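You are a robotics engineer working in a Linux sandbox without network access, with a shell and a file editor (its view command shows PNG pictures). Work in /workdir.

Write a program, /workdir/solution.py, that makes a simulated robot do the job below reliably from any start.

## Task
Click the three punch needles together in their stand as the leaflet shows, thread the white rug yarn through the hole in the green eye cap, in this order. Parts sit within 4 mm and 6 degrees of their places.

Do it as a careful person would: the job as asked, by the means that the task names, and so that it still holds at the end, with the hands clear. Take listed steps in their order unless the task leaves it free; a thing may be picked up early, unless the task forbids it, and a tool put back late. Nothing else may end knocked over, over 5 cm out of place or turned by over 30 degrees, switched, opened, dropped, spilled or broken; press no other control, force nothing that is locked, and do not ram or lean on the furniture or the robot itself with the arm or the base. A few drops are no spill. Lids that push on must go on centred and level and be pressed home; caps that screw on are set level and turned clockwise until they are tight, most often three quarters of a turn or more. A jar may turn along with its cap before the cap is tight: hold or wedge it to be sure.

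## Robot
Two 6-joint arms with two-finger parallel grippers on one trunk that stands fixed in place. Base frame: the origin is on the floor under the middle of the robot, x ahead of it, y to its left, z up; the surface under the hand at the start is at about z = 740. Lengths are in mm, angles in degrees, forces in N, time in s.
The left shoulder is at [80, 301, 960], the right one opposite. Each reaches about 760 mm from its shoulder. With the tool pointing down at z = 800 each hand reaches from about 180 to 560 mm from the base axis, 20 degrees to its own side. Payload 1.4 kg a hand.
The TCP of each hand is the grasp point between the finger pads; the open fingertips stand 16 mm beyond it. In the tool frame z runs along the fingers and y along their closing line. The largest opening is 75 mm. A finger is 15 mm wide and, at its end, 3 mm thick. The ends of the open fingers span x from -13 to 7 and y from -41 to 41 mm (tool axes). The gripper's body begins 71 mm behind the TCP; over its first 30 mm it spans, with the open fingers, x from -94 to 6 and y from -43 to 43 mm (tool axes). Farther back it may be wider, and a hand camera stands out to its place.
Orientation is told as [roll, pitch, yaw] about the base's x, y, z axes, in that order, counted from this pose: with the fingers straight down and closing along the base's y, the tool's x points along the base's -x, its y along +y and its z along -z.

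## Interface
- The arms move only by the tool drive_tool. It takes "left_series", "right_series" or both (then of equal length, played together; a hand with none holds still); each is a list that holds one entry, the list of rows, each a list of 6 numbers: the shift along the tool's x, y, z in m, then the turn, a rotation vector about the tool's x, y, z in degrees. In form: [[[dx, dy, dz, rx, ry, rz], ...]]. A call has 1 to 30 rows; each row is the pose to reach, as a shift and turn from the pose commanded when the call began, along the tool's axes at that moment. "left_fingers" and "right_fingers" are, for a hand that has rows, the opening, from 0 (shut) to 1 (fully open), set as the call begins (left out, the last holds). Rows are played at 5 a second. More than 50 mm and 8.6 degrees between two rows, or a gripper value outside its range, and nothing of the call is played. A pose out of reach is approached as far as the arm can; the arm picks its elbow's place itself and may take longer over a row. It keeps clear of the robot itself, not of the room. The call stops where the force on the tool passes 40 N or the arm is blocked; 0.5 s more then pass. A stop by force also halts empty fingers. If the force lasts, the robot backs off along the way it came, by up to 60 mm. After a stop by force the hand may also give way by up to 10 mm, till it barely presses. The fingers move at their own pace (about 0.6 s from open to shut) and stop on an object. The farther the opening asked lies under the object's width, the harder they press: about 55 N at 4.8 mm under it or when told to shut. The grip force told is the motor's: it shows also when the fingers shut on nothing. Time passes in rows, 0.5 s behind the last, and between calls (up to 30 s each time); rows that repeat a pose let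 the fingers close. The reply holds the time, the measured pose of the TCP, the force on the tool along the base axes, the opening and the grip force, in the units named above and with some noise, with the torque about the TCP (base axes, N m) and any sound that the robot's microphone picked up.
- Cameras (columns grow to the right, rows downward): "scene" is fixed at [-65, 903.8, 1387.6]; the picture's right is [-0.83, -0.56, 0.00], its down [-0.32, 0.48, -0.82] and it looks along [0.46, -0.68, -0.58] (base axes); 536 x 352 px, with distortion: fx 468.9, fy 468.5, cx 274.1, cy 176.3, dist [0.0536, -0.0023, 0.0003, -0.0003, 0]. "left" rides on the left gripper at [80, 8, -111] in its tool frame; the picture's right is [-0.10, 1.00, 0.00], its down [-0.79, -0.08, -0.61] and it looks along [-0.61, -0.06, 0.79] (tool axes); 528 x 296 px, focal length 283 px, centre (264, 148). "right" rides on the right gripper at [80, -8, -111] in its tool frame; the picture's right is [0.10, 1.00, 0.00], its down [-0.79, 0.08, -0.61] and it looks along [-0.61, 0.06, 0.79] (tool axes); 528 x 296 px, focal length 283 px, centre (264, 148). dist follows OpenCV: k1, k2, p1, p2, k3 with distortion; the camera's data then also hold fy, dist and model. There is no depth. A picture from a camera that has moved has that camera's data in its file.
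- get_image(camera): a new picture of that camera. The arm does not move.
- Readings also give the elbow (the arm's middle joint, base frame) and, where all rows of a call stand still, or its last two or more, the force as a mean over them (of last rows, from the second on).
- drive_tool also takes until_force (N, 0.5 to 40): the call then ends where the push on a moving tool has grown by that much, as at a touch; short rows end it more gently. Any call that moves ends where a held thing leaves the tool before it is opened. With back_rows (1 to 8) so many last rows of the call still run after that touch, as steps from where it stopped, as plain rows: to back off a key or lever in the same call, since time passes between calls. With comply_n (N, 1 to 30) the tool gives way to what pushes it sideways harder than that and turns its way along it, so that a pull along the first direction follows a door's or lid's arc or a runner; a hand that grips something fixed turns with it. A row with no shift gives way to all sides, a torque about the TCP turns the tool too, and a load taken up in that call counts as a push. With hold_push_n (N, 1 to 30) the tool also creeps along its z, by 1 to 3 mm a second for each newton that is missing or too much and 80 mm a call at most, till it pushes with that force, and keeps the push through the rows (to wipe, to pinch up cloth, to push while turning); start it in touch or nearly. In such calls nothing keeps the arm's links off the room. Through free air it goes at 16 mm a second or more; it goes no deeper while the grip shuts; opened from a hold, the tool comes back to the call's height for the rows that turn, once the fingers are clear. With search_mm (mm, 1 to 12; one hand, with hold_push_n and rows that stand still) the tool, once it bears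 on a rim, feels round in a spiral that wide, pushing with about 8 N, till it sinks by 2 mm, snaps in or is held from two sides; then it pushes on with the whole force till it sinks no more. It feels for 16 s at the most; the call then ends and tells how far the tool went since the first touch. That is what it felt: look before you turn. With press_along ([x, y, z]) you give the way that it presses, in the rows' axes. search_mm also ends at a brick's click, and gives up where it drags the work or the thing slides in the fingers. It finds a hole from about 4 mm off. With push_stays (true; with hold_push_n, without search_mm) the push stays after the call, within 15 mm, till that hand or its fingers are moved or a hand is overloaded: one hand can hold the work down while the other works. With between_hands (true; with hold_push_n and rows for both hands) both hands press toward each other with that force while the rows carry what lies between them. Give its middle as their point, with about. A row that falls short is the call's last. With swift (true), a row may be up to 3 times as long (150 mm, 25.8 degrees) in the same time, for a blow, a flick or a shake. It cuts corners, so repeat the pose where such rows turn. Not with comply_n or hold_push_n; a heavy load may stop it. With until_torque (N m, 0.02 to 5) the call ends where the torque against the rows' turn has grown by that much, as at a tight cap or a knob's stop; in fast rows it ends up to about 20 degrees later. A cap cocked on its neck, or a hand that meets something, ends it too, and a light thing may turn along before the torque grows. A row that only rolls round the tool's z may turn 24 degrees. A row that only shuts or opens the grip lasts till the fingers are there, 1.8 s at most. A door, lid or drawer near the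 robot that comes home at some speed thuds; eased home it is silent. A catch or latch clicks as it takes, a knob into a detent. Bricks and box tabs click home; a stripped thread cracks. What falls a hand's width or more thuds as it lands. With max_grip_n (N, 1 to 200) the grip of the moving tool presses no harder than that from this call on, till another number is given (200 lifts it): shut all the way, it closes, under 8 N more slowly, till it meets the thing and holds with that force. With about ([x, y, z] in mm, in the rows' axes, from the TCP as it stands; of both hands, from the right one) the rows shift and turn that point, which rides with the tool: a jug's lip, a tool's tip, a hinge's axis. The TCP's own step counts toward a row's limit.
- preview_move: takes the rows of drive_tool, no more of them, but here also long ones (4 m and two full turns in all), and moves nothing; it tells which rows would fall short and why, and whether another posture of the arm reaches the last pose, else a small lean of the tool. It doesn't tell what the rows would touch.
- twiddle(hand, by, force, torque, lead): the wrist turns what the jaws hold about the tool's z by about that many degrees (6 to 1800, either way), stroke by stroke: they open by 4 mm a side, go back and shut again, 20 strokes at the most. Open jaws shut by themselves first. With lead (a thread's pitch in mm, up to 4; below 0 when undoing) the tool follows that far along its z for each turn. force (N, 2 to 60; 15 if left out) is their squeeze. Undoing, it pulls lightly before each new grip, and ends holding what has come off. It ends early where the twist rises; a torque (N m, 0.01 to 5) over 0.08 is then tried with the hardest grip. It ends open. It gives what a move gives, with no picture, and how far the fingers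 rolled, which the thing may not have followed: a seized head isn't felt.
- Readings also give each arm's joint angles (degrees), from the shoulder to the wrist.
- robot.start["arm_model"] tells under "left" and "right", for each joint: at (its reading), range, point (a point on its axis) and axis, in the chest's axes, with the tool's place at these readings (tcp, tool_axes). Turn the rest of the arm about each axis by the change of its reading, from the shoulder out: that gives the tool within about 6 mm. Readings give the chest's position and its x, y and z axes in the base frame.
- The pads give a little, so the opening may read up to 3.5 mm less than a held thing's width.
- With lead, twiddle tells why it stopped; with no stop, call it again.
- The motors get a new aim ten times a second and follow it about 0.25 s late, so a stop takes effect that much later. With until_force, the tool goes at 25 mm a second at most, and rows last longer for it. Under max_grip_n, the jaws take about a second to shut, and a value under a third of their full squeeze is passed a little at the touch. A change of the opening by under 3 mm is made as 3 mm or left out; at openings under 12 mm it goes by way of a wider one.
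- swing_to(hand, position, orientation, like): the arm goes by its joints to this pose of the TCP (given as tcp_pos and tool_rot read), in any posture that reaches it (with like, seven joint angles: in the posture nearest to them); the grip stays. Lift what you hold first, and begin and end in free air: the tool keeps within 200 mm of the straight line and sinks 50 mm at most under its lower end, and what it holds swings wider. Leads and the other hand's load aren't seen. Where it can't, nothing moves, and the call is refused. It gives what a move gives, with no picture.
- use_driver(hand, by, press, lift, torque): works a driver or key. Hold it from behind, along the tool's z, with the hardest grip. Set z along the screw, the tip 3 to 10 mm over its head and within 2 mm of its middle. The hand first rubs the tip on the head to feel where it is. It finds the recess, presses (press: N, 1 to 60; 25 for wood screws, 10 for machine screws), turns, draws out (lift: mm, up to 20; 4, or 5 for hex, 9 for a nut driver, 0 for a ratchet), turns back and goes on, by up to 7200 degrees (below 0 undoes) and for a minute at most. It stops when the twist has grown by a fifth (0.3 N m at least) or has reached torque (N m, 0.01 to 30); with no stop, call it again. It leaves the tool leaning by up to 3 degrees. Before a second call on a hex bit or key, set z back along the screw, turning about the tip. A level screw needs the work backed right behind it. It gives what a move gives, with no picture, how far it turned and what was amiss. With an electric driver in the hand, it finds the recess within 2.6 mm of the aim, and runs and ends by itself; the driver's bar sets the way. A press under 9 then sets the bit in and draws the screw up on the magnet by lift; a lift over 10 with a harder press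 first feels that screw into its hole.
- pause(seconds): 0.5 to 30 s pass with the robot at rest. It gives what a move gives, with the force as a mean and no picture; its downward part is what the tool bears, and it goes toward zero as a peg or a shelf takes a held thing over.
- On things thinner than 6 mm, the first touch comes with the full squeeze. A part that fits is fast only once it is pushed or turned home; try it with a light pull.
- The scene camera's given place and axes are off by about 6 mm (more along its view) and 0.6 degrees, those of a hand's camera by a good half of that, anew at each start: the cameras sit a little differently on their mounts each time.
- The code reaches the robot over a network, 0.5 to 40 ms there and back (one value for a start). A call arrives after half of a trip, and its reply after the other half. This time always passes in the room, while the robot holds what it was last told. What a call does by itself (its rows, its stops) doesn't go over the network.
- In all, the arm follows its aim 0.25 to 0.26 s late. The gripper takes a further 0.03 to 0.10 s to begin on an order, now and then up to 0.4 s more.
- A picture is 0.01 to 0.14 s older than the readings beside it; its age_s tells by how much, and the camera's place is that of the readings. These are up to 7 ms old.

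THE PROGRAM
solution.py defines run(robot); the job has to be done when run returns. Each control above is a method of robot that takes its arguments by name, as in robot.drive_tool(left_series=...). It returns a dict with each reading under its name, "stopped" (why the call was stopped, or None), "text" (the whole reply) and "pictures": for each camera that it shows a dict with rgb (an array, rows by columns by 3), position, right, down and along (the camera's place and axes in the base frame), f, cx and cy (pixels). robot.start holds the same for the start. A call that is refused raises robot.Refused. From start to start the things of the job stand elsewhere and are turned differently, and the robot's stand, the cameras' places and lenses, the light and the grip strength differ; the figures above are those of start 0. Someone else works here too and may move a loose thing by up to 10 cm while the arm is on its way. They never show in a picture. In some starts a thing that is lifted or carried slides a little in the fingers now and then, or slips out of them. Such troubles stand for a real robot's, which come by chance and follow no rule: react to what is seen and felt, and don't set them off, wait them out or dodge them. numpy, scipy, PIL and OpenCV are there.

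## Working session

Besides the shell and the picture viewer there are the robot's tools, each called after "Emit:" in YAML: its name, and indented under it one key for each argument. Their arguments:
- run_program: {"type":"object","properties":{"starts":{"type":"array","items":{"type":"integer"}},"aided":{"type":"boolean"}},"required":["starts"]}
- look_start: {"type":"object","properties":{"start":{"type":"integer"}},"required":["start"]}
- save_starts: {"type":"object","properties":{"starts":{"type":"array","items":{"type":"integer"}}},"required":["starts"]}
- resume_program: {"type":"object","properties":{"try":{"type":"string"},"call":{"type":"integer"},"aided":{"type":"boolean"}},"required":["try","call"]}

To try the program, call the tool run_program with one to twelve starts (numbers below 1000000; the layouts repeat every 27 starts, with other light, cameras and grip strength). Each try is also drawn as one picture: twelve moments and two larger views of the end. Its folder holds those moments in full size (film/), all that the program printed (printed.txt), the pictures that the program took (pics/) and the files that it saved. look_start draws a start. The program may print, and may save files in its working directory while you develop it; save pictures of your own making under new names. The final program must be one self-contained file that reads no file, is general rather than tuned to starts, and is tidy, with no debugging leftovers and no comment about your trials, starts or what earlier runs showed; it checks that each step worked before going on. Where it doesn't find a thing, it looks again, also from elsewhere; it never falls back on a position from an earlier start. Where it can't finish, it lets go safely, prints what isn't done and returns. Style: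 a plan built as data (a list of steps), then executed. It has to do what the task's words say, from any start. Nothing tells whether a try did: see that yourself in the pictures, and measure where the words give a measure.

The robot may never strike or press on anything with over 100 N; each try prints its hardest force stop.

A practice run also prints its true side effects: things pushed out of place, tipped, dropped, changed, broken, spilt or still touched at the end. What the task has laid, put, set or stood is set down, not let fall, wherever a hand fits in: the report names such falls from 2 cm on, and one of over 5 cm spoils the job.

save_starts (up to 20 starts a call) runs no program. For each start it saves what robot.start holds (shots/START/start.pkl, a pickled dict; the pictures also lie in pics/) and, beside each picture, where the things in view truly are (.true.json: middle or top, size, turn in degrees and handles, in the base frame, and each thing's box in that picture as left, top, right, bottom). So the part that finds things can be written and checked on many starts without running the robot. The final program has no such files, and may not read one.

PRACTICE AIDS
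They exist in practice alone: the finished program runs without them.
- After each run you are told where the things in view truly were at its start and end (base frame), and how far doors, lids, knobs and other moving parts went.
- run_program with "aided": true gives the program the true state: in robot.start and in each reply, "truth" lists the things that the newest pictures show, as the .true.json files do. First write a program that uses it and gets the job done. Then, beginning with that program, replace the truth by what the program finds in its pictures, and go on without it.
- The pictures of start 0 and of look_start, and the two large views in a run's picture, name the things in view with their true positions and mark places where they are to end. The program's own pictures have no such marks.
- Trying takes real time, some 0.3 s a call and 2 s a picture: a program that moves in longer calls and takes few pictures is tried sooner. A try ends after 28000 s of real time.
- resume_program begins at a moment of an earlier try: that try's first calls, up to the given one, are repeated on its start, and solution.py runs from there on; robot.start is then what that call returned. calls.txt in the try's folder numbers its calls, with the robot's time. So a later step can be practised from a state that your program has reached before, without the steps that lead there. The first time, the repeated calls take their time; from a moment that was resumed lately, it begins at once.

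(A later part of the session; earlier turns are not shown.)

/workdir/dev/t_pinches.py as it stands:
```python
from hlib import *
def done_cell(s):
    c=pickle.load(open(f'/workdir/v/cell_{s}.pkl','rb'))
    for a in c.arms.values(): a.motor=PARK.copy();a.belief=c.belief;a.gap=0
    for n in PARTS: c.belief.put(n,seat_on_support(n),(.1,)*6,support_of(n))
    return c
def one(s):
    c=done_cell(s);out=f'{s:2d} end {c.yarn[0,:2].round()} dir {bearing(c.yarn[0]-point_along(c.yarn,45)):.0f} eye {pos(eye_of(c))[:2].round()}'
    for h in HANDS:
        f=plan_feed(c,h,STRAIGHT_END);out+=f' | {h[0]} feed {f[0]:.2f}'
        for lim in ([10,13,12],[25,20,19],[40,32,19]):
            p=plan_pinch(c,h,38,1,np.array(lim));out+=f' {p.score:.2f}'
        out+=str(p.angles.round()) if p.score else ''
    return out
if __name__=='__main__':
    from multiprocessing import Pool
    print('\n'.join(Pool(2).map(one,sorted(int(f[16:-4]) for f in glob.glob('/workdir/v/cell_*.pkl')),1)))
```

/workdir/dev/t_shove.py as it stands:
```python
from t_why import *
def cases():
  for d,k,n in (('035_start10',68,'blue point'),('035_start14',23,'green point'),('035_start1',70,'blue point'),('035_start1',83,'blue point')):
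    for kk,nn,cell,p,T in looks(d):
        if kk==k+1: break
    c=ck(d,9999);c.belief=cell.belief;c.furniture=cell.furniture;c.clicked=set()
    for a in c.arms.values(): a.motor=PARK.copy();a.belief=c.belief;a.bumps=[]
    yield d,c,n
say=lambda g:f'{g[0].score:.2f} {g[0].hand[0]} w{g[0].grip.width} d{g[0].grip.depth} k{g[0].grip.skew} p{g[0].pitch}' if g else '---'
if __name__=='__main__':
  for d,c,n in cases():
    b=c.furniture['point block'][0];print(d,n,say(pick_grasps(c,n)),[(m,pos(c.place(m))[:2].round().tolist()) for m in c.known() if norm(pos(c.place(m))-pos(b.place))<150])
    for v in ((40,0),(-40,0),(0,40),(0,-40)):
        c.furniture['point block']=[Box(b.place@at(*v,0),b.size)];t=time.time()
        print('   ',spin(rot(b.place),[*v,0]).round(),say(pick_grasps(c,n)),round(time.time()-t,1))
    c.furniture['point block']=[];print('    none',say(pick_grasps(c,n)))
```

```bash
cd /workdir; cat src/pb* src/pd*
```

```text
# ---------------------------------------------------------------- finding the yarn

YARN_LEVEL = TABLE + 1.5
YARN_STEP = 2.0  # between the points of a run that is traced in space
LONGEST_RUN = 70.0
UNDECIDED = 0.28


def strands(picture, width):
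    """For each pixel, from 0 to 1, how much it looks like the middle of a pale line about so many pixels wide.

    Such a line may be lighter or darker than its ground. Two more channels hold its doubled angle.
    """
    rgb, reach, angles, contrasts = picture.rgb, int(1.6 * width + 2), np.arange(0, 180, 22.5), []
    shades = np.dstack([rgb.mean(-1), 1.3 * (rgb[..., 0] - rgb[..., 2]), 1.3 * (rgb[..., 1] - rgb[..., ::2].mean(-1))])
    grid = np.stack(np.meshgrid(*[np.arange(-reach, reach + 1.0)] * 2), -1)
    for angle in angles:
        offsets = [grid @ about(2, angle)[:2, :2] - [0, side * (0.75 * width + 1)] for side in (-1, 0, 1)]
        kernels = [np.exp(-norm(offset / [0.85 * width + 0.7, 0.23 * width + 0.35]) ** 2) for offset in offsets]
        left, middle, right = (cv2.filter2D(shades, -1, kernel / kernel.sum()) for kernel in kernels)
        step, rise = right - left, middle - left
        between = np.clip(np.sum(rise * step, -1) / (np.sum(step**2, -1) + 1), 0, 1)
        contrasts.append(np.maximum(norm(rise - between[..., None] * step) - 0.07 * norm(step), 0))
    soft, contrasts = cv2.GaussianBlur(rgb, (0, 0), 0.2 * width), np.stack(contrasts, -1)
    bright = soft.max(-1)
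    pale = np.clip((0.33 - (bright - soft.min(-1)) / (bright + 25)) / 0.14, 0, 1) * np.clip(bright / 40 - 1.7, 0, 1)
    line = contrasts.max(-1) * pale / (0.3 * bright + 90)
    crest = line / (cv2.dilate(line, np.ones((3, 3)), iterations=max(round(width / 3), 1)) + 0.005)
    channels = np.dstack([np.ones_like(line), unit(contrasts**2 @ heading(2 * angles)[:, :2])])
    return (channels * (np.clip(4.5 * line - 0.12, 0, 1) * crest)[..., None]).astype(np.float32)


def follow_strand(value, start, direction, step, most=1000.0):
    """Points along a line on the table, as far as value(points) shows it."""
    path, turns = [start], np.arange(-44.0, 45, 4)
    while len(path) * step < most:
        ways = heading(direction + turns)
        values = value(path[-1] + ways[:, None] * step * np.array([0.7, 1.2, 1.8, 2.5])[:, None])
        k = np.argmax(values.mean(-1) * (1 - (turns / 90) ** 2))
        if values[k].max() < 0.22:
            break
        path.append(path[-1] + step * ways[k])
        direction += turns[k]
    path = np.array(path)
    return path[:1 + max([0, *np.flatnonzero(value(path) > 0.22)])]


def strand_through(value, seed, step):
    """The whole line that passes through a point."""
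    directions = np.arange(0.0, 180, 10)
    probes = seed + heading(directions)[:, None] * step * np.linspace(-3, 3, 9)[:, None]
    direction = directions[value(probes).mean(-1).argmax()]
    return np.vstack([follow_strand(value, seed, direction + 180, step)[:0:-1], follow_strand(value, seed, direction, step)])


def spot_yarn(pictures, shapes):
    """The yarn on the table as a line of points that begins at its free end, or None."""
    total = weights = 0
    for picture in pictures:
        line, weight = in_plan(picture, strands(picture, 2.5)[..., 0], YARN_LEVEL, shapes)
        total, weights = total + weight**2 * line, weights + weight**2
    wood = pale_plan(pictures, TABLE) < -0.2
    plan = (total / (weights + 0.002) * (ndimage.uniform_filter(1.0 * wood, 9) > 0.3)).astype(np.float32)
    plan = np.pad(plan[1:-1, 1:-1], 1)

    def value(points):
        return lookup(plan, (points[..., :2] - PLAN_CORNER) / PLAN_STEP)

    fresh, ends = cv2.GaussianBlur(plan, (0, 0), 1.0), []
    while fresh.max() > 0.2:
        seed = plan_points(YARN_LEVEL).reshape(-1, 3)[fresh.argmax()]
        line = strand_through(value, seed, 4.0)
        for node in np.round((line[:, :2] - PLAN_CORNER) / PLAN_STEP).astype(int):
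            cv2.circle(fresh, tuple(map(int, node)), 3, 0, -1)
        for way in (line, line[::-1]) if len(line) > 20 else ():
            ahead = way[0] + heading(bearing(way[0] - way[3]) + np.arange(-60, 61, 15)) * np.array([[[10]], [[20]], [[30]]])
            clear = lookup(wood.astype(np.float32), (ahead[..., :2] - PLAN_CORNER) / PLAN_STEP).mean()
            ends.append((clear**2 * value(way).sum(), way))
    return max(ends, key=lambda end: end[0])[1] if ends else None


def point_along(line, distance):
    lengths = np.concatenate([[0], np.cumsum(norm(np.diff(line, axis=0)))])
    return np.stack([np.interp(distance, lengths, column) for column in line.T], -1)


def length_of(line):
    return norm(np.diff(line, axis=0)).sum()


def plain_evidence(picture, spot):
    """A function that tells from 0 to 1 how well a picture shows yarn at points near a spot on the table."""
    image = strands(picture, 3 * picture.f[0] / norm(picture.local(spot)))
    return lambda points: lookup(image, picture.project(points))[..., 0] * picture.shows(points)


def realign(picture, line, distance):
    """A line on the table, shifted onto the yarn that a close picture shows round a distance along it."""
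    shifts = np.array(list(itertools.product(range(-12, 13), range(-12, 13), [0])))
    stretch = point_along(line, distance + np.arange(-24, 25, 2.0))
    fits = plain_evidence(picture, stretch[12])(stretch + shifts[:, None]).mean(-1)
    return line + shifts[np.argmax(fits / (1 + norm(shifts) / 30) - 0.1 * shifts.any(-1))]


def retrace(picture, line):
    """A line on the table as a close picture of its beginning shows it, or None."""
    near, seed, far = point_along(realign(picture, line, 27), [15, 27, 40])
    found = strand_through(plain_evidence(picture, seed), seed, 1.5)
    if length_of(found) < 24:
        return None
    k = norm(found - seed).argmin()
    found = found if np.gradient(found, axis=0)[k] @ (far - near) > 0 else found[::-1]
    return np.vstack([found, line[norm(line - found[-1]).argmin() + 2:]]) if norm(line - found[-1]).min() < 8 else found


def find_yarn(cell):
    """Trace the yarn from close above until its end stays where it was seen before."""
    near = None if cell.yarn is None else cell.yarn[0]
    guesses = (spot_yarn(pictures, [cell.shape("stand")]) for pictures in searches(cell, near))
    for line in itertools.chain([cell.yarn], guesses):
        for _ in range(4):
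            if line is None:
                break
            end, picture = line[0], cell.view(point_along(line, 15), (0, 25))
            line = retrace(picture, line)
            if line is not None and norm(line[0] - end) < 15 and picture.shows(line[0], 15):
                spots = line[0] + np.array(list(itertools.product(range(-90, 91, 2), range(-90, 91, 2), [0])))
                cell.yarn, cell.strands = line, spots[plain_evidence(picture, line[0])(spots) > 0.5]
                return
    raise Trouble("the end of the yarn is not to be found")


def sight_range(picture, shapes):
    """For every fourth pixel, how far it is to the first of some shapes."""
    rays = picture.ray(np.stack(np.meshgrid(*(np.arange(0, size + 4, 4) for size in picture.size)), -1))
    ranges = np.full(rays.shape[:-1], 40.0)
    for _ in range(24):
        ranges += np.maximum(clearance(pos(picture.place) + ranges[..., None] * rays, 0, shapes) - 1, 0)
    return ranges.astype(np.float32)


def yarn_evidence(cell, picture, spot):
    """A function that tells from 0 to 1 how well a picture shows yarn that runs through points near a spot along directions.

    Where they are hidden or lie before a pale ground, it is undecided.
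    """
    scale, other = picture.f[0] / norm(picture.local(spot)), OTHER[picture.camera]
    pale = cv2.blur(paleness(picture) * np.clip((picture.rgb.min(-1) - 60) / 100, 0, 1), (5 * round(3 * scale) + 1,) * 2)
    image = np.dstack([strands(picture, 3 * scale), np.clip(pale - 0.4, 0, UNDECIDED)])
    shapes = arm_shapes(other, picture.postures[other], cell.belief.place(other, picture.postures), cell.arms[other].gap)
    ranges = sight_range(picture, shapes + [cell.shape(name) for name in cell.known() if name in PARTS])

    def value(points, ways):
        pixels = picture.project(points)
        (line, cosine, sine, least), run = lookup(image, pixels).T, (picture.project(points + ways) - pixels) / scale
        doubled = heading(2 * bearing(run))
        line -= 0.6 * np.minimum(2 * norm(run), 1) * (line - doubled[:, 0] * cosine - doubled[:, 1] * sine)
        hidden = norm(points - pos(picture.place)) > lookup(ranges, pixels / 4) + 3
        return np.where(picture.shows(points), np.maximum(line, np.maximum(least, UNDECIDED * hidden)), UNDECIDED)

    return value


def agreement(cell, pictures, spot):
    """The evidence of several pictures together, in which one that denies the yarn weighs most."""
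    evidence = [yarn_evidence(cell, picture, spot) for picture in pictures]
    return lambda points, ways: np.exp(np.mean([np.log(shown(points, ways) + 0.08) for shown in evidence], 0)) - 0.08


def cone(*rings):
    """Directions round z, for each ring (angle, count) so many at that angle, and their angles."""
    angles, turns = np.vstack([np.column_stack([np.full(count, angle), np.arange(count) * 360 / count]) for angle, count in rings]).T
    return (about(2, turns) @ about(0, angles))[..., 2], angles


def trace_yarn(value, starts, penalties, way, spread, expected=0.0):
    """The likeliest run of the yarn from one of some starts to its tip, setting out within an angle of a direction.

    Up to its expected length, little evidence is enough.
    """
    bends, angles = cone((0, 1), (9, 6), (24, 6))
    ways, off = cone(*((angle, 1 + angle // 3) for angle in range(0, spread + 1, 15)))
    paths, ways = np.repeat(starts, len(ways), 0)[:, None], np.tile(spin(frame_along(way), ways), (len(starts), 1))
    totals = -(penalties[:, None] + (off / 70) ** 2).ravel()
    best, dips = (totals.max(), paths[totals.argmax()]), np.zeros(len(totals))
    parents, costs = np.arange(len(totals)), 0
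    while len(parents) and (length := paths.shape[1] * YARN_STEP) <= (1.25 * expected or LONGEST_RUN):
        tips = paths[parents, -1] + YARN_STEP * ways
        gains = YARN_STEP * (value(tips, ways) - np.interp(length - expected, [-5, 1, 9], [0.17, 0.43, 0.43 + 0.15 * (expected > 0)])) - costs
        totals, dips = totals[parents] + gains, np.maximum(dips[parents] - gains, 0)
        order = np.argsort(-totals)[:4000]
        order = order[(dips[order] < 3) & (norm(paths[parents[order], :-4] - tips[order, None]) > 8).all(-1)]
        keep = order[np.sort(np.unique(np.round(np.hstack([tips / 0.9, ways / 0.3])[order]), True, axis=0)[1])[:600]]
        paths, totals, dips = np.hstack([paths[parents[keep]], tips[keep, None]]), totals[keep], dips[keep]
        best = max([best, *zip(totals[:1], paths[:1])], key=lambda offer: offer[0])
        ways = np.einsum("nij,bj->nbi", frame_along(ways[keep]), bends).reshape(-1, 3)
        parents, costs = np.repeat(np.arange(len(keep)), len(bends)), np.tile((angles / 45) ** 2, len(keep))
    return best[1]


def patch(centre, way, reach):
    """Points of a disc square to a direction, and how far each is from its centre."""
    across = np.array(list(itertools.product(np.arange(-reach, reach + 0.1), np.arange(-reach, reach + 0.1), [0])))
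    across = across[norm(across) <= reach]
    return centre + spin(frame_along(way), across), norm(across)


def watch(cell, spots, way, hands, pictures, count, keep_off=()):
    """Add pictures that show some spots along a direction from different sides, with nothing pale behind them."""
    pale, target, pictures = cell.furniture["leaflet"] + cell.furniture["skein"], spots.mean(0), list(pictures)
    screens = [cell.shape(name) for name in cell.known() if name in PARTS and name != EYED]
    screens += [shape for hand in HANDS if hand not in hands for shape in cell.arm_shapes(hand)]

    def rate(sights):
        behind = target + sights[:, None] * np.arange(0.0, 330, 10)[:, None]
        before = spots[:, None, None] - sights[:, None] * np.geomspace(3, 200, 20)[:, None]
        worth = np.clip(clearance(behind, 0, pale, 25).min(-1) / 25, 0.1, 1) * (1 - (sights @ way) ** 2) ** 2
        worth *= np.clip(clearance(before, 0, screens, 3).min(-1) / 3, 0.03, 1).mean(0) ** 3
        for picture in pictures:
            normal = unit(np.cross(target - pos(picture.place), way))
            worth *= np.clip(np.abs(sights @ normal), 0.1, 0.85) ** (2 / len(pictures))
        return worth

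    for _ in range(count):
        pictures.append(cell.view(target, (0, 70), hands, rate, keep_off))
    return pictures
# ---------------------------------------------------------------- the plan


@dataclass
class Step:
    words: str
    action: callable
    subject: str = None  # when this is undone, so is the step
    arguments: tuple = ()
    stage: str = ""  # within a stage, the steps on one subject need not wait for those on another
    vital: bool = True  # the later steps cannot do without it
    tries: int = 6
    failures: int = 0
    done: bool = False


def finish(cell):
    for hand in HANDS:
        cell.park(hand)


def make_plan(cell):
    """The leaflet's steps, each for the three needles, the hardest to get at first; then the yarn."""
    def remoteness(colour):
        return carry(cell.place("stand"), [*HOLES[colour], 0])[0] + 40 * (colour == "blue")

    def squaring(name, subject, stage=""):
        return Step(f"turn the eye of the {name} across the stand", square_eye, subject, (name,), stage, vital=False, tries=2)

    plan, colours = [Step("find the stand", find_stand, "stand")], sorted(COLOURS, key=remoteness, reverse=True)
    for kind in KINDS:
        if kind == "handle":
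            loose = [(f"{colours[k]} handle", colours[:k]) for k in (1, 2)] + [(f"{colour} cap", colours) for colour in colours]
            plan += [Step(f"lay the {name} handy", make_handy, None, (name, before), vital=False, tries=2) for name, before in loose]
        for name in (f"{colour} {kind}" for colour in colours):
            plan.append(Step(f"put the {name} in its place", set_in_place, name, (name,), kind))
            if kind != "point":
                plan.append(Step(f"click the {name} home", click, name, (name,), kind, vital=False, tries=4))
            if kind == "cap":
                plan.append(squaring(name, name, kind))
    return plan + [Step("take the end of the yarn", take_yarn, "yarn"),
                   Step("push the yarn into the green eye", feed_yarn, "yarn"),
                   Step("draw the yarn through the green eye", draw_yarn, "yarn"),
                   *(squaring(f"{colour} cap", "yarn") for colour in COLOURS),
                   Step("see that the yarn stays in the green eye", check_yarn, "yarn"),
                   Step("take the hands away", finish)]


def put_aside(cell, name):
    """Lay a held part down wherever it can be taken again."""
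    hand = cell.parent(name)
    check_hold(cell, name)
    places, scores = relay_places(cell, name, seat_table(cell, name))
    for height in (0, 5, 12):
        score, place = plan_laying(cell, hand, name, cell.belief.relative(name), 0, shifted(places, height * UP), scores)
        if score > 0:
            return lay_down(cell, name, place)
    raise Trouble(f"there is no place to lay the {name}")


def back_off(cell, hand):
    """Lift a hand out from among the things; an empty one close to the other arm goes the way that parts them most."""
    arm, other = cell.arms[hand], cell.arm_shapes(OTHER[hand])
    ways = np.array([HOVER * UP, HOVER / 3 * UP])
    if cell.is_empty(hand) and clearance(*cell.arm_balls(hand, arm.q, cell.hand_balls(hand)), other).min() < 40:
        ways = unit(cell.rng.normal(size=(150, 3)) + 0.5 * UP) * HOVER
        q = arm.joints_for(shifted(arm.tool, np.array([0.15, 0.5, 1])[:, None, None] * ways))
        ways = ways[np.argsort(-np.nan_to_num(cell.room(hand, q, cell.obstacles(hand), reach=60).sum(0), nan=-999))]
    elif pos(arm.tool)[2] > STAND_TOP + 150:
        return
    for way in ways[joint_room(arm.joints_for(shifted(arm.tool, ways))) > 0][:1]:
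        arm.slide(shifted(arm.tool, way), pace=8)


def clear_hand(cell, hand):
    """Leave a hand empty and out of the way, with what it held laid down."""
    arm = cell.arms[hand]
    if cell.is_empty(hand):
        if np.abs(arm.q - PARK).max() < 3:
            return
        if arm.opening == 0 and arm.gap > 2:
            arm.set_fingers(arm.gap + 16)
    elif cell.yarn_hand == hand:
        if cell.threaded is not None:
            return leave_yarn(cell)
        if norm(carry(arm.tool, cell.held) - pos(eye_of(cell))).min() < 10:
            arm.slide(arm.tool @ at(*(cell.held[0] - cell.held[-1])), pace=5)
    back_off(cell, hand)
    for name in cell.held_by(hand):
        put_aside(cell, name)
    if cell.yarn_hand == hand:
        lay_yarn(cell)
    cell.park(hand)


def recover(cell):
    """Clear both hands, trying again where that goes wrong itself."""
    for hand in sorted(HANDS, key=cell.is_empty, reverse=True) * 3:
        try:
            clear_hand(cell, hand)
        except (Trouble, cell.robot.Refused) as trouble:
            print(f"While clearing the {hand} hand: {trouble}")


def next_step(plan):
    """The first step that is not done; one that has failed twice lets the others of its stage go first."""
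    waiting = [step for step in plan if not step.done and (step.vital or step.failures < step.tries)]
    ready = [step for k, step in enumerate(waiting) if k == 0 or step.stage and step.stage == waiting[0].stage
             and all(earlier.subject != step.subject for earlier in waiting[:k])]
    return min(ready, key=lambda step: step.failures // 2, default=None)


def execute(cell, plan):
    """Do the steps, until none is left or a vital one keeps failing; tells whether none is left."""
    while step := next_step(plan):
        if step.failures >= step.tries:
            return False
        try:
            if step.failures and step.action is set_in_place:
                check_support(cell, step.subject)
            step.action(cell, *step.arguments)
            step.done = True
        except (Trouble, cell.robot.Refused) as trouble:
            print(f"Could not {step.words}: {trouble}")
            step.failures += 1
            recover(cell)
            undone = ["yarn", *(name for name in PARTS if not cell.is_seated(name))] + ["stand"] * (cell.stand_misses > 0)
            for other in plan:
                other.done &= other.subject not in undone
    return True


def run(robot):
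    cell = Cell(robot)
    plan = [Step("look the table over", survey)]
    if execute(cell, plan):
        plan += make_plan(cell)
        execute(cell, plan)
    for step in plan:
        if not step.done:
            print(f"Not done: {step.words}")
```

```bash
cd /workdir; cat src/p6* src/p7*
```

```text
# ---------------------------------------------------------------- moving an arm

DEAD_BAND = np.array([0.25, 0.85, 0.48, 0.46, 0.39, 0.39])  # degrees by which friction holds a joint off its aim
PLAY = np.array([0.19, 0.06, 0.02, 0.04, 0.08, 0.08])  # degrees of slack behind the motor
SCATTER = np.array([0.12, 0.2, 0.15, 0.18, 0.12, 0.12])  # degrees by which a short step of a joint misses
STRICT, LAX = np.array([1, 1, 0.6, 0.7, 0.7, 0.5]), np.array([1, 1, 1, 0.1, 0.1, 0.1])  # weights on shift and turn
STIFFNESS = np.radians([75.0, 75, 75, 15, 11, 11])  # N m for each degree
FULL_GAP = 75.0


class Trouble(Exception):
    """A step did not work out."""


class Arm:
    """Drives one arm along true paths, making up for the friction and slack of its joints."""

    def __init__(self, robot, hand, belief):
        self.robot, self.hand, self.belief = robot, hand, belief
        self.slack, self.snaps, self.bumps, self.grip = np.zeros(6), 0, [], None
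        self.read(robot.start)
        self.aim = self.motor.copy()
        self.opening = self.gap

    def read(self, reply):
        def reading(name):
            return reply[f"{self.hand}_{name}"]

        self.told = pose(told_rotation(reading("tool_rot")), reading("tcp_pos"))
        self.motor = np.delete(reading("joint angles"), 2)
        self.sharpen(self.told)
        self.gap = reading("finger_gap")
        self.force = np.array(reply.get(f"{self.hand}_mean force") or reading("ft_force"))
        self.torque = np.array(reading("ft_torque"))
        self.text = reply["text"]
        self.snaps += "snap" in str(reply.get("heard"))

    def sharpen(self, told):
        """A told pose gives the joint angles more finely than their own readings."""
        exact = solve_joints(self.hand, told)
        if np.all(np.abs(exact - self.motor) < 0.6):
            self.motor = exact

    @property
    def q(self):
        return self.motor - self.slack

    @property
    def tool(self):
        return self.belief.tool(self.hand, self.q)

    def joints_for(self, T, near=None):
        """Joint angles that put the true tool at poses T; NaN where there are none."""
        q = np.broadcast_to(self.q if near is None else near, T.shape[:-2] + (6,))
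        for _ in range(4):
            found = solve_joints(self.hand, T @ inverse(self.belief.tool(self.hand, q)) @ forward(self.hand, q))
            q = np.where(np.isnan(found), q, found)
        return found

    def send(self, aims, **options):
        """Play joint aims as rows, with more between those that lie too far apart."""
        aims = np.vstack([self.aim, aims])
        steps = offset_of(forward(self.hand, aims[:-1]), forward(self.hand, aims[1:]))
        counts = 1 + np.maximum(norm(steps[:, :3]) / 44, norm(steps[:, 3:]) / 7.6).astype(int)
        aims = np.vstack([np.linspace(a, b, count + 1)[1:] for a, b, count in zip(aims, aims[1:], counts)])
        for rows in np.split(aims, range(30, len(aims), 30)):
            before = self.motor
            moves = offset_of(forward(self.hand, self.aim), forward(self.hand, rows)) * [1e-3, 1e-3, 1e-3, 1, 1, 1]
            reply = self.robot.drive_tool(**{f"{self.hand}_series": [moves.tolist()]}, **options)
            self.read(reply)
            self.slack = np.clip(self.slack + self.motor - before, -PLAY, PLAY)
            self.belief.travel(self.hand, np.abs(self.motor - before).sum())
            self.aim = rows[-1].copy()
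            if reply["stopped"] or "out of reach" in self.text:
                self.aim = self.motor.copy()
                self.bumps.append(self.tool)
                raise Trouble(f"the {self.hand} arm stopped short")

    def follow(self, path, free=True, **options):
        """Take the joints through a path, a row for each of its points; free says that it ends in free air."""
        for begin in range(0, len(path), 29):
            lead = np.clip(self.aim - self.q, -DEAD_BAND - PLAY, DEAD_BAND + PLAY)
            turning, run, aims = self.q, np.zeros(6), []
            for q in path[begin:begin + 29]:
                step = np.where(np.abs(q - turning) > 0.03, q - turning, 0)
                lead = np.where(step != 0, np.sign(step) * (DEAD_BAND + PLAY), lead)
                run = np.where(step * run < 0, step, run + step)
                turning = turning + step
                aims.append(turning + lead)
            self.send(np.array(aims + aims[-1:]), **options)
            self.slack = np.where(np.abs(run) > 0.6, np.sign(run) * PLAY, self.slack)
            if begin + 29 >= len(path):
                self.come_to_rest()
            if free and norm(self.force) < 8:
                off = self.motor + (np.abs(run) > 0.6) * np.sign(run) * DEAD_BAND - self.aim
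                usual = np.where(np.abs(run) > 0.6, 0.3, DEAD_BAND + 0.3)
                self.aim += off - np.clip(off, -usual, usual)

    def paced(self, path, pace):
        """Rows along a finely divided joint path, easing in and out; pace is the longest step in mm."""
        tools = forward(self.hand, path)
        steps = offset_of(tools[:-1], tools[1:])
        effort = np.max([norm(steps[:, :3]) / pace, norm(steps[:, 3:]) / min(5.8, 0.4 * pace),
                         np.abs(np.diff(path, axis=0)).max(-1) / 8], 0)
        done = np.concatenate([[0], np.cumsum(effort + 1e-9)])
        count = int(done[-1] + 1.5) + 1
        speed = np.minimum(1, np.minimum(np.arange(count) + 0.8, np.arange(count)[::-1] + 0.8) / 2)
        marks = np.cumsum(speed) / speed.sum() * done[-1]
        return np.column_stack([np.interp(marks, done, angles) for angles in path.T])

    def swing(self, stations, pace=32.0):
        """Go by the joints through the given postures."""
        rows, last = [], self.q
        for q in stations:
            rows.append(self.paced(np.linspace(last, q, 24), pace))
            last = q
        self.follow(np.vstack(rows))

    def slide(self, *goals, pace=12.0, **options):
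        """Take the tool along straight lines through true poses."""
        rows, last = [], self.tool
        for goal in goals:
            path = self.joints_for(blend(last, goal, np.linspace(0, 1, 16)))
            if not joint_room(path[1:]).min() > -1.5:
                raise Trouble(f"the {self.hand} arm cannot reach along that line")
            rows.append(self.paced(path, pace))
            last = goal
        self.follow(np.vstack(rows), **options)

    def miss(self, goal, point):
        """The shift of a point of the tool and the turn, in base axes, that are still missing to a true pose."""
        return np.concatenate([carry(goal, point) - carry(self.tool, point), turn_of(rot(goal) @ rot(self.tool).T)])

    def rates(self, point):
        """Shift of a point of the tool (mm) and turn (degrees) in base axes for a degree of each joint."""
        J = jacobian(self.hand, self.q)
        lever = spin(rot(self.tool), point)
        return np.vstack([np.radians(1000 * J[:3] + np.cross(J[3:].T, lever).T), J[3:]])

    def creep(self, goal, point=(0, 0, 0), weights=STRICT, rows=1):
        """One short step toward a true pose, by as few joints as will do, since each one that moves adds scatter."""
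        J, miss = self.rates(point) * weights[:, None], self.miss(goal, point) * weights
        used = np.array(list(itertools.product((0, 1), repeat=6)))
        steps = np.linalg.pinv(J * used[:, None]) @ miss * used
        step = steps[np.argmin(norm(steps @ J.T - miss) ** 2 + used @ (SCATTER * norm(J.T)) ** 2)]
        way, lead = np.sign(step), self.aim - self.motor
        lead = np.where(way * lead > 0.6 * DEAD_BAND, lead, way * DEAD_BAND)
        taut = np.where(step != 0, self.q + way * PLAY + lead, self.aim)
        if step.any():
            self.send(np.linspace(taut + step, taut, rows)[::-1])

    def settle(self, goal, point=(0, 0, 0), within=0.6, weights=STRICT, give=0.0):
        """Creep on until a point of the tool is where a true pose has it; each try is content with a little less.

        Where the tool bears on something, the pose rises by up to give.
        """
        for allowed in within + 0.07 * np.arange(16):
            if norm(self.miss(goal, point) * weights * [1, 1, 1, 0.6, 0.6, 0.6]) < allowed:
                break
            if give > 0 and self.force[2] > 6:
                goal, give = shifted(goal, 1.2 * UP), give - 1.2
            self.creep(goal, point, weights)
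            if norm(self.force) > 12 and norm(self.miss(goal, point)[:3]) > 2.5:
                self.bumps.append(self.tool)
                raise Trouble(f"something is in the way of the {self.hand} hand")

    def lean(self, force, goal, point):
        """One step toward pressing straight down with a force at a point of the tool, which keeps the goal's attitude."""
        J = self.rates(point)
        torque = np.degrees(J[:3].T @ np.clip(self.force - force * UP, -5, 5)) / 1000
        upright = np.linalg.solve(J, self.miss(goal, point) * [0.3, 0.3, 0, 0.5, 0.5, 0.5])
        aims = np.linspace(self.aim, self.aim + 0.7 * torque / STIFFNESS + upright, 4)
        self.send(aims[[1, 2, 3, 3, 3, 3]])

    def hold_still(self, rows=3, **options):
        self.send(np.tile(self.aim, (rows, 1)), **options)

    def come_to_rest(self):
        """A stretched arm goes on swaying after a move."""
        for _ in range(4 if self.q[2] < 48 else 0):
            before = self.motor
            self.hold_still(2)
            if np.abs(self.motor - before).max() < 0.4:
                break

    def set_fingers(self, opening):
        if opening != self.opening or abs(self.gap - opening) > 3:
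            self.opening = opening
            self.hold_still(1, **{f"{self.hand}_fingers": float(np.clip(opening / FULL_GAP, 0, 1))})
# ---------------------------------------------------------------- the work place: arms, cameras and what is known

PARK = np.array([-55.0, -10, 110, 70, 90, 0])
UNSURVEYED = [Box(at(700, 200, TABLE), np.array([1100, 1600, 170])),
              Box(pose(about(1, -54), [740, 200, 873]), np.array([440, 800, 60])),
              Box(at(900, 200, 880), np.array([300, 800, 280]))]


class Cell:
    def __init__(self, robot):
        self.robot = robot
        first = {name: Picture(data, name) for name, data in robot.start["pictures"].items()}
        self.belief = Belief(first["scene"].told, {})
        self.arms = {hand: Arm(robot, hand, self.belief) for hand in HANDS}
        self.told_mounts = {hand: inverse(self.arms[hand].told) @ first[hand].told for hand in HANDS}
        self.belief.mounts.update(self.told_mounts)
        self.gains = {hand: white_balance(first[hand].rgb) for hand in HANDS}
        self.furniture = {"unsurveyed": UNSURVEYED}
        self.last_seen, self.span, self.border, self.stand_misses = {}, None, 0.0, 0
        self.clicked, self.shoved = set(), False
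        self.yarn = self.strands = None  # its line on the table from the free end on, and all spots near there with yarn
        self.yarn_hand = self.pinch = self.held = None  # who holds it, how, and the shape of the end before the fingers
        self.threaded = None  # the direction in which it passes through the eye
        self.rng = np.random.default_rng(0)

    @property
    def postures(self):
        return {hand: arm.q for hand, arm in self.arms.items()}

    def known(self):
        return [name for name in THINGS if name in self.belief.frames]

    def place(self, name):
        return self.belief.place(name, self.postures)

    def parent(self, name):
        return self.belief.frames[name][0]

    def held_by(self, hand):
        return [name for name in self.known() if self.parent(name) == hand]

    def is_empty(self, hand):
        return not self.held_by(hand) and self.yarn_hand != hand

    def is_seated(self, name):
        return name in self.known() and self.parent(name) in THINGS

    def borne_by(self, name):
        return [other for other in self.known() if self.parent(other) == name]

    def forget(self, name):
        """Give up a part's place, and the places of those on it."""
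        for other in self.borne_by(name):
            self.forget(other)
        self.last_seen[name] = pos(self.place(name))
        del self.belief.frames[name]

    def thing(self, name):
        """A thing with those of its features that the parts put together leave in sight."""
        thing = THINGS[name]
        if name == "stand":
            filled = [PARTS[point].colour for point in self.borne_by(name)]
            return replace(thing, drums=[drum for drum in thing.drums if not drum.bare or drum.colour not in filled])
        if thing.kind == "point" and self.place(name)[2, 2] > 0.9:
            stub = [Drum(thing.colour, 7, 17, 3, slants=(0, 36), bare=True)]
            drums = [replace(drum, slants=(40, 180)) for drum in thing.drums] + [Drum(thing.colour, 7, 7, 7.4, "disc", slants=(0, 40))]
            return replace(thing, drums=[] if self.borne_by(name) else stub if self.parent(name) == "stand" else drums)
        return thing

    def shape(self, name):
        return THINGS[name].shape(self.place(name))

    def shapes(self, skip=()):
        """The things and the furniture, as obstacles."""
        things = [self.shape(name) for name in self.known() if name not in skip]
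        return things + [shape for name, shapes in self.furniture.items() if name not in skip for shape in shapes]

    @contextmanager
    def supposing(self, shapes, name="supposed"):
        """For a while, count some more shapes as obstacles, or others for a piece of furniture."""
        real, self.furniture = self.furniture, {**self.furniture, name: shapes}
        try:
            yield
        finally:
            self.furniture = real

    def screens(self):
        """The furniture that can hide a part from a camera."""
        return self.furniture.get("point block", []) + self.furniture.get("leaflet", [])[:1]

    def arm_shapes(self, hand):
        arm = self.arms[hand]
        return arm_shapes(hand, arm.q, arm.tool, arm.gap)

    def obstacles(self, hand):
        return self.shapes(self.held_by(hand)) + self.arm_shapes(OTHER[hand])

    def hand_balls(self, hand):
        """The gripper and what it holds."""
        balls = [gripper_balls(hand, self.arms[hand].gap)]
        balls += [part_balls(THINGS[name], self.belief.relative(name)) for name in self.held_by(hand)]
        return np.vstack(balls)

    def arm_balls(self, hand, q, balls):
        """Centres and radii of the balls of a hand and its arm."""
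        links, radii = link_balls(hand, q)
        return np.concatenate([carry(self.belief.tool(hand, q), balls[:, :3]), links], -2), np.append(balls[:, 3], radii)

    def rooms(self, hand, q, obstacles, balls, reach):
        """How far each ball of the hand and the arm stays from the table, the trunk and the obstacles."""
        points, radii = self.arm_balls(hand, q, balls)
        rooms = np.minimum(clearance(points, radii, obstacles, reach), points[..., 2] - radii - TABLE)
        rooms[..., -1] = np.minimum(rooms[..., -1], 2 * body_room(hand, q, balls) - 20)
        return rooms

    def room(self, hand, q, obstacles, balls=None, reach=40.0):
        return self.rooms(hand, q, obstacles, self.hand_balls(hand) if balls is None else balls, reach).min(-1)

    def route(self, hand, goal, margin=22.0):
        """Postures that lead an arm to goal by straight joint moves, or None."""
        arm, obstacles, balls = self.arms[hand], self.obstacles(hand), self.hand_balls(hand)
        ends = np.array([arm.q, goal])
        tight = self.room(hand, ends, obstacles, balls)

        def free(a, b):
            way = np.linspace(a, b, 4 + int(np.abs(a - b) @ [0.5, 0.5, 0.4, 0.25, 0.2, 0.1]))
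            gone = np.abs(way[:, None] - ends) @ [1, 1, 0.8, 0.5, 0.4, 0.2]
            needed = np.minimum(margin, (np.minimum(0.8 * tight, tight) - 0.5 + 0.7 * gone).min(-1))
            return np.all(self.room(hand, way, obstacles, balls, margin + 1) >= needed)

        if free(*ends):
            return [goal]
        tools = self.belief.tool(hand, ends)
        lifts = self.rng.uniform([-120, -60, 30], [30, 60, 220], (30, 1, 3))
        mixed = ends[0] + self.rng.uniform(-0.1, 1.1, (120, 6)) * (ends[1] - ends[0])
        extra = np.vstack([arm.joints_for(shifted(tools, lifts)).reshape(-1, 6),
                           mixed + self.rng.normal([0, -20, 0, 5, 0, 0], [8, 18, 20, 20, 12, 10], (120, 6))])
        extra = extra[joint_room(extra) > 2]
        nodes = np.vstack([ends, extra[self.room(hand, extra, obstacles, balls, margin + 6) > margin + 5]])
        costs, checked = norm((nodes[:, None] - nodes) * [1, 1, 1, 0.7, 0.6, 0.4]) + 8, set()
        for _ in range(150):
            previous = dijkstra(costs, indices=0, return_predecessors=True)[1]
            if previous[1] < 0:
                break
            chain = [1]
            while chain[0] != 0:
                chain.insert(0, previous[chain[0]])
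            for a, b in zip(chain, chain[1:]):
                if (a, b) not in checked and not free(nodes[a], nodes[b]):
                    costs[a, b] = costs[b, a] = 0
                    break
                checked.add((a, b))
            else:
                return list(nodes[chain[1:]])
        return None

    def go(self, hand, goal, pace=32.0):
        """Take an arm to a posture round everything that is known."""
        if not joint_room(goal) > -1.5:
            raise Trouble(f"the {hand} arm cannot reach there")
        if not self.get_to(hand, goal, pace):
            raise Trouble(f"no free way for the {hand} arm")

    def get_to(self, hand, goal, pace=32.0):
        """The same, but tells whether there was a way."""
        if np.abs(goal - self.arms[hand].q).max() < 0.5:
            return True
        if stations := self.route(hand, goal) or self.route(hand, goal, 10.0):
            self.arms[hand].swing(stations, pace)
        return bool(stations)

    def park(self, hand):
        if np.abs(self.arms[hand].q - PARK).max() > 3:
            self.go(hand, PARK)

    def snap(self, hand):
        picture = Picture(self.robot.get_image(camera=hand)["pictures"][hand], hand)
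        self.arms[hand].sharpen(picture.told @ inverse(self.told_mounts[hand]))
        picture.rgb *= self.gains[hand]
        picture.gap, picture.postures = self.arms[hand].gap, self.postures
        self.situate(picture)
        return picture

    def situate(self, picture):
        picture.place = self.belief.camera(picture)
        picture.screens = gripper_screens(self.belief.mounts[picture.camera], picture.gap)

    def viewpoints(self, hand, targets, distances, slants, count, obstacles, balls=None, margin=25.0):
        """Random free postures in which a hand's camera has a target in the clear upper middle of its view."""
        draw = self.rng.uniform
        slant = np.radians(draw(*slants, count))[:, None]
        ways = heading(draw(0, 360, count)) * np.sin(slant) - UP * np.cos(slant)
        aims = np.atleast_2d(targets)[self.rng.integers(len(np.atleast_2d(targets)), size=count)]
        cameras = pose(frame_along(ways) @ about(2, draw(0, 360, count)) @ about(0, -14),
                       aims - ways * np.exp(draw(*np.log(distances), count))[:, None])
        tools = cameras @ inverse(self.belief.mounts[hand])
        q = self.arms[hand].joints_for(tools[joint_room(solve_joints(hand, tools)) > 0][:4000])
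        q = q[joint_room(q) > 6]
        q = q[self.room(hand, q, obstacles, balls, margin + 1) > margin]
        return q, self.belief.tool(hand, q) @ self.belief.mounts[hand]

    def check_stand(self, misses=2):
        if self.stand_misses >= misses:
            raise Trouble("the stand is not where it was")

    def bring_camera(self, target, slants, hands, rate, keep_off=()):
        """Bring the camera of an empty hand close to a spot, with a free line of sight; gives that hand, or None.

        rate weighs the lines of sight. With both hands to choose from, the other one is parked.
        """
        offers = []
        for hand in hands:
            parked = arm_shapes(OTHER[hand], PARK, self.belief.tool(OTHER[hand], PARK), FULL_GAP)
            obstacles = self.shapes() + parked if len(hands) > 1 else self.obstacles(hand)
            balls = np.vstack([gripper_balls(hand, gap) for gap in (0, FULL_GAP)])
            q, cameras = self.viewpoints(hand, target, (130, 430), slants, 30000, obstacles, balls, 20.0)
            apart = clearance(*self.arm_balls(hand, q, balls), keep_off, 43).min(-1) > 42
            q, cameras = q[apart], cameras[apart]
            sights, distances = unit(target - pos(cameras)), norm(target - pos(cameras))
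            lines = target - sights[:, None] * np.geomspace(35, 170, 12)[:, None]
            scores = np.clip(clearance(lines, 0, obstacles, 15).min(-1) / 12, 0.01, 1) * rate(sights) / distances
            scores *= np.minimum(joint_room(q) / 14, 1) / (1 + norm(q - self.arms[hand].q) / 500)
            offers += [(scores[k], hand, q[k]) for k in np.argsort(-scores)[:4]]
        for _, hand, q in sorted(offers, key=lambda offer: -offer[0]):
            if len(hands) > 1:
                self.park(OTHER[hand])
            if self.get_to(hand, q):
                self.arms[hand].set_fingers(FULL_GAP)
                return hand
        return None

    def view(self, target, slants, hands=HANDS, rate=lambda sights: 1, keep_off=()):
        """Look at a spot from close by."""
        for angles in (slants, (0, 80)):
            if hand := self.bring_camera(target, angles, hands, rate, keep_off):
                return self.look(hand)
        raise Trouble("no camera can be brought near")

    def sight(self, picture, name, doubt, shapes, tipped=0):
        """Look for a thing's outline in a picture near where it is believed to be."""
        thing, guess = self.thing(name), self.belief.place(name, picture.postures) @ nudge([0, 0, 0, 0, tipped, 0])
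        blur = 2.5 * math.sqrt(np.trace(doubt[:3, :3]) / 2) * picture.f[0] / norm(picture.local(pos(guess)))
        if blur > 6:
            guess = rough_fit(picture, guess, thing.drums, min(1.2 * blur, 24))
        width = np.clip(2 + blur, 3, 6)
        floor = np.diag(np.square([0.7, 0.7, 0.7, 0.7, 0.7, 0.7]))
        place, (edges,) = fit_outline(lambda place, span: [thing.trace(picture, place, span, shapes)], guess,
                                      np.linalg.inv(3 * doubt + floor), (width, max(width / 2, 2.5), 2))
        return Sighting(edges, place)

    def sightings(self, picture, names=None):
        """What a picture confirms of the known things, and which it should show but does not."""
        known = self.known()
        places = {name: self.belief.place(name, picture.postures) for name in known}
        names = [name for name in names or known if self.thing(name).drums
                 and picture.shows(carry(places[name], THINGS[name].middles()), -15).any()
                 and norm(picture.local(pos(places[name]))) < 650]
        found, missed, other_hand = {}, [], OTHER[picture.camera]
        fixed = self.screens() + arm_shapes(
            other_hand, picture.postures[other_hand], self.belief.place(other_hand, picture.postures), self.arms[other_hand].gap)
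        for name, doubt in self.belief.doubts(picture, names).items():
            shapes = [THINGS[other].shape(places[other]) for other in known if other != name]
            tips = (0, -14, 14) if self.parent(name) in HANDS and doubt[4, 4] > 36 else (0,)
            sighting = max((self.sight(picture, name, doubt, shapes + fixed, tipped) for tipped in tips),
                           key=lambda seen: seen.hits)
            r = sighting.residuals(inverse(picture.place) @ places[name])
            surprise = r @ np.linalg.solve(sighting.root @ doubt @ sighting.root.T + np.eye(6), r)
            if sighting.hits >= max(10, 0.45 * sighting.looked) and surprise < 40:
                found[name] = sighting
            elif sighting.looked >= 20:
                missed.append(name)
        return found, missed

    def look(self, hand, new_hold=False):
        """Take a picture and learn from it; it keeps the names of what it found and missed.

        What the hand itself holds always looks the same to it, so that counts only once for each hold.
        """
        picture = self.snap(hand)
        picture.found, picture.missed = self.sightings(picture)
        if news := {name: seen for name, seen in picture.found.items() if new_hold or self.parent(name) != hand}:
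            self.belief.absorb([(picture, news)], rounds=3)
        if any(self.is_seated(name) or name == "stand" for name in picture.found):
            self.stand_misses = 0
        elif "stand" in picture.missed:
            self.stand_misses += 1
        return picture
```

```bash
cd /workdir; sed -n '/^def leave_yarn/,$p' src_c9/pc*; cat dev/full.py; cat dev/yl.sh dev/yl2.sh; cat dev/smoke.py
```

```text
def leave_yarn(cell, hand):
    """Let go of the yarn at the eye and back away from it."""
    arm = cell.arms[hand]
    arm.set_fingers(8)
    if cell.yarn_hand == hand:
        cell.yarn_hand = None
    arm.slide(arm.tool @ at(-3, 0, -27), pace=5)
    back_off(cell, hand, True)
    cell.park(hand)


def hanging_end(cell):
    """The end of the yarn behind the eye, once no hand holds it."""
    for _ in range(3):
        far = beyond_eye(cell, cell.yarn_way, HANDS)
        if far is not None and len(far) >= 5:
            return far
    cell.far_end = None
    cell.furniture.pop("yarn", None)
    raise Trouble("the yarn has come out of the eye", "yarn")


def take_over(cell, hand, tool):
    """Pinch the end behind the eye with a hand at a pose; if something is in its way, it draws back and tells so."""
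    arm, grasp = cell.arms[hand], inverse(eye_of(cell)) @ tool
    arm.set_fingers(YARN_OPENING)
    cell.go(hand, arm.joints_for(tool @ at(z=-30)))
    cell.look(hand)
    try:
        arm.slide(eye_of(cell) @ grasp @ at(z=-10), pace=6)
        cell.look(hand)
        arm.slide(eye_of(cell) @ grasp, pace=4)
        arm.settle(eye_of(cell) @ grasp, YARN_PAD, 1.2, LAX)
    except Trouble:
        arm.slide(arm.tool @ at(z=-30), pace=6)
        cell.park(hand)
        return False
    arm.set_fingers(0)
    return True


def draw_yarn(cell):
    """Take the end behind the eye and draw it on until it hangs there by itself."""
    way, top, refusals = cell.yarn_way, pos(eye_of(cell)) - 20 * UP, 0
    cell.furniture["yarn"] = [Rod(top + 25 * side * way, top + 45 * side * way - 130 * UP, 12) for side in (-1, 1)]
    far = cell.far_end if cell.yarn_hand else hanging_end(cell)
    for _ in range(7):
        holder = cell.yarn_hand
        if not holder and length_of(far) > ENOUGH_THROUGH:
            return
        firm = cell.arm_shapes(holder) if holder else []
        (score, tool), hand = max(((plan_take(cell, hand, far, firm), hand) for hand in HANDS if hand != holder),
                                  key=lambda offer: offer[0][0])
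        if score > (0.08 if holder else 0) and not (holder and refusals > 1):
            if not holder:
                cell.park(OTHER[hand])
            if not take_over(cell, hand, tool):
                refusals += 1
                continue
            cell.yarn_hand = hand
            if holder:
                leave_yarn(cell, holder)
            cell.arms[hand].slide(plan_pull(cell, hand, way), pace=5)
        if cell.yarn_hand:
            leave_yarn(cell, cell.yarn_hand)
        far = hanging_end(cell)
    raise Trouble("the yarn cannot be drawn far enough through the eye")


def check_eye(cell):
    """Turn the threaded eye back if the yarn has turned it, and see that the yarn still hangs in it."""
    square_eye(cell, EYED)
    hanging_end(cell)
def show_line(cell,pics,lines,tag,centre):
    ims=[]
    for p in pics:
        u=np.round(np.clip(p.project(centre),0,p.size)).astype(int);h=int(np.clip(55*p.f[0]/norm(p.local(centre)),30,130));s=270/(2*h)
        im=cv2.copyMakeBorder(p.rgb.clip(0,255).astype(np.uint8)[...,::-1],300,300,300,300,0)
        im=cv2.resize(im[u[1]+300-h:u[1]+300+h,u[0]+300-h:u[0]+300+h],(270,270),interpolation=cv2.INTER_CUBIC)
        for P,c in zip(lines,((0,0,255),(255,0,0))):
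            for v in p.project(P[::2]): cv2.circle(im,tuple(int(x) for x in np.round(np.clip((v-u+h+.5)*s-.5,-999,999))),1,c,-1)
        ims.append(im)
    SHOT[0]+=1;cv2.imwrite(f'y{SHOT[0]:03d}_{tag}.jpg',np.hstack(ims))
CELL=[None]
def yarn_truth(cell):
    t=truth_of(cell,'white rug yarn');c=truth_of(cell,'green cap')
    return '' if not(t and c) else f"capyaw {c['yaw']:.0f} tip {np.round(np.array(t['corners'][2])-c['centre'])}" if 'corners' in t else ''
def instrument():
    g=globals()
    trace_all([n for n in ['survey','locate','confirm_part','note_parts','read_eye','close_on','pick','lay_down','seat','check_place','make_handy','set_in_place','click','plan_press','square_eye','eye_error','find_yarn','pinch_yarn','lay_yarn','take_yarn','feed_yarn','draw_yarn','leave_yarn','hanging_end','recover','put_aside','find_stand','check_yarn','check_support','shove_block','make_room'] if n in g])
    def after(name,fn):
        old=g[name]
        def new(*a,**k):
            r=old(*a,**k);fn(r,*a);return r
        g[name]=new
    ind=lambda *a:log('  '*DEPTH[0],*a)
    def held(r,cell,pics,*a):
        L=carry(cell.arms[cell.yarn_hand].tool,r);show_line(cell,pics,[L],'held',L[len(L)//2])
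        ind(f'held {SHOT[0]} {length_of(r):.0f}mm',r[[0,len(r)//2,-1]].round(1).tolist(),'in eye frame',carry(inverse(eye_of(cell)),L[[0,-1]]).round(1).tolist(),yarn_truth(cell))
    after('held_end',held)
    after('level_end',lambda r,cell,p:held(r,cell,[p]))
    after('plan_shove',lambda r,cell,hand,way,m:ind('shove',hand,way.round(1),round(r[0],2)))
    def through(r,cell,pics):
        show_line(cell,pics,r or [],'through',pos(eye_of(cell)))
        ind(f'through {SHOT[0]}',r and [(round(length_of(x)),carry(inverse(eye_of(cell)),x[-1]).round().tolist()) for x in r],yarn_truth(cell))
    after('through_eye',through)
    after('plan_feed',lambda r,cell,hand,held:ind('feed',hand,round(r[0],2),None if r[1] is None else ('out' if r[1]@eye_of(cell)[:3,0]>0 else 'in',round(angle_between(r[2][:,2],-UP)))))
    after('plan_take',lambda r,cell,hand,far:ind('take',hand,round(r[0],2),carry(inverse(eye_of(cell))@r[1],YARN_PAD).round()))
    after('plan_pull',lambda r,cell,hand,w:ind('pull',hand,round(w),carry(inverse(eye_of(cell))@r,YARN_PAD).round()))
    after('plan_pinch',lambda r,*a:r.score>0 and ind('pinch',r.hand,r.out,r.side,r.angles.round(),round(r.score,2)))
    after('eye_error',lambda r,cell,n:ind('eye error',round(r,1)))
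    after('best_direct',lambda r,*a:ind('direct',r.hand,r.pitch,r.roll,round(r.score,2)))
    after('find_yarn',lambda r,cell:ind('yarn end',cell.yarn[0].round(),'dir',round(bearing(cell.yarn[0]-point_along(cell.yarn,40))),'len',round(length_of(cell.yarn))))
    cal=g['calibrate']
    def calibrate(cell,pics):
        keep=[dict(p.__dict__,rgb=p.rgb.astype(np.float16),maps={}) for p in pics];pickle.dump(keep,open('survey.pkl','wb'));del keep
        cal(cell,pics);log('known',len(cell.known()),'missing',set(THINGS)-set(cell.known()),'furniture',list(cell.furniture),np.round(getattr(cell,'fits',0),2),'yarn',None if cell.yarn is None else (cell.yarn[0].round(),round(length_of(cell.yarn))))
    g['calibrate']=calibrate
    def stepped(fn):
        def call(cell,*a):
            if cell.robot.n>CAP: raise RuntimeError('cap')
            checkpoint(cell,f'{cell.robot.n:04d}',[(s.words,s.done,s.failures) for s in PLANNED[0]]);return fn(cell,*a)
        return call
    for n in ('make_handy','set_in_place','click','square_eye','take_yarn','feed_yarn','draw_yarn','check_yarn'): g[n]=stepped(g[n])
    ex=g['execute']
    def execute(cell,plan): PLANNED[0]=plan;CELL[0]=cell;return ex(cell,plan)
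    g['execute']=execute
CAP=1150;PLANNED=[[]];real_run=run
def print(*a):
    if not a[0].startswith('Not done'): log('PRINT',*a)
def resume_point(robot):
    import glob
    best=[]
    for d in RESUMES:
        times={int(l.split()[0]):float(l.split()[1]) for l in open(f'/workdir/runs/{d}/calls.txt') if l[0].isdigit()}
        best+=[(abs(times.get(int(f[-8:-4]),-99)-robot.start['time']),f) for f in glob.glob(f'/workdir/runs/{d}/ck_*.pkl')]
    log('resume',min(best));return min(best)[1]
def run(robot):
    import builtins
    robot=Recorder(robot);instrument();t=time.process_time();robot.last=robot.start
    try:
        if robot.start['time']>1:
            path=resume_point(robot);cell,done=restore(robot,path)
            old=not hasattr(cell,'clicked')
            if old:
                first=pickle.load(open(path[:path.rindex('/')]+'/rec.pkl','rb'))[2]['pictures']
                cell.__dict__.update(held=None,threaded=None,pinch=None,yarn_hand=None,clicked={n for n in PARTS if cell.is_seated(n)},gains={h:white_balance(Picture(first[h],h).rgb) for h in HANDS})
            plan=[Step("look the table over",survey,done=True)]+make_plan(cell)
            if old:
                for s in plan: s.done=s.subject!='yarn' and s.action is not finish
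            else:
                for s,(w,d,f) in zip(plan,done): s.done=d and w==s.words
            FIX(cell,plan);execute(cell,plan)
        else: real_run(robot)
    except Exception: log(traceback.format_exc());builtins.print(traceback.format_exc()[-300:])
    left=[s.words for s in PLANNED[0] if not s.done]
    msg=f'END calls {robot.n} cpu {time.process_time()-t:.0f} fails {sum(s.failures for s in PLANNED[0])} left {len(left)} {left[:1]}';log(msg);builtins.print(msg)
RESUMES=['035_start26','035_start20','035_start8','035_start16']
def FIX(cell,plan): pass
#!/bin/bash
# yarn log: run, from line, to line
sed -n "${2:-1},${3:-9999}p" /workdir/runs/$1/log.txt | grep -v "^ *fingers\|checkpoint\|look [0-9]\|^ *pinch \|>read_eye\|>eye_error\|>plan_press\|^ *->" | sed 's/in eye frame/E/; s/\.0\b//g' | cut -c1-${4:-170}
#!/bin/bash
sed -n "${2:-1},${3:-9999}p" /workdir/runs/$1/log.txt | grep -v "^ *fingers\|checkpoint\|look [0-9]\|>read_eye\|>eye_error\|>plan_press\|^ *->" | sed 's/held \([0-9]*\) \([0-9]*mm\) .*in eye frame.*capyaw/held \1 \2 capyaw/; s/\.0\b//g' | awk '/^ *pinch /{s=$NF; if(s>b[$2]){b[$2]=s;l[$2]=$0};next} {for(h in l) print l[h]; delete l; delete b; print}' | cut -c1-${4:-110}
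from t_pinches import *
import t_shove,N,copy
for k,n,c0,P,T in looks('037_start26'): break
def send(a,aims,**o):
    a.aim=aims[-1].copy();a.motor=a.aim-np.clip(a.aim-a.motor,-DEAD_BAND,DEAD_BAND);a.force=np.zeros(3);a.snaps+=1
    for k,v in o.items():
        if k.endswith('fingers'): a.gap=v*75 if v or a.grip is None else a.grip.width
def snap(c,h):
    p=copy.copy(P);p.camera=h;p.maps={};p.gap,p.postures=c.arms[h].gap,c.postures;c.situate(p);return p
def look(c,h,new_hold=False):
    p=snap(c,h);p.found={n:0 for n in c.known()};p.missed=[];return p
Arm.send=send;Cell.look=look
def strands_of(c): c.strands=c.yarn[:30].copy()
N.find_yarn=strands_of;N.locate=lambda c,n:None;N.read_eye=lambda *a:True
le=N.level_end;N.level_end=lambda c,p:(le(c,p),STRAIGHT_END)[1];he=N.held_end;N.held_end=lambda c,p,e:(he(c,p,e),STRAIGHT_END)[1]
def prep(c):
    c.__dict__.update(shoved=False,clicked=set(),yarn_hand=None,threaded=None,held=None,stand_misses=0,rng=np.random.default_rng(0))
    for a in c.arms.values(): a.aim=a.motor.copy();a.grip=None;a.bumps=[];a.slack=np.zeros(6);a.force=np.zeros(3);a.opening=a.gap;a.snaps=0
    return c
if __name__=='__main__':
    c=prep(done_cell(int(sys.argv[1])));t=time.time()
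    take_yarn(c);print(c.pinch,time.time()-t)
    lay_yarn(c);print(c.yarn[0],time.time()-t)
    take_yarn(c);print(c.pinch,time.time()-t)
    feed_yarn(c);print(c.threaded,time.time()-t)
    for d,c,n in t_shove.cases():
        prep(c)
        try: take_to_seat(c,n)
        except Trouble as e: print(e)
        print(d,c.shoved,c.is_seated(n),time.time()-t)
```

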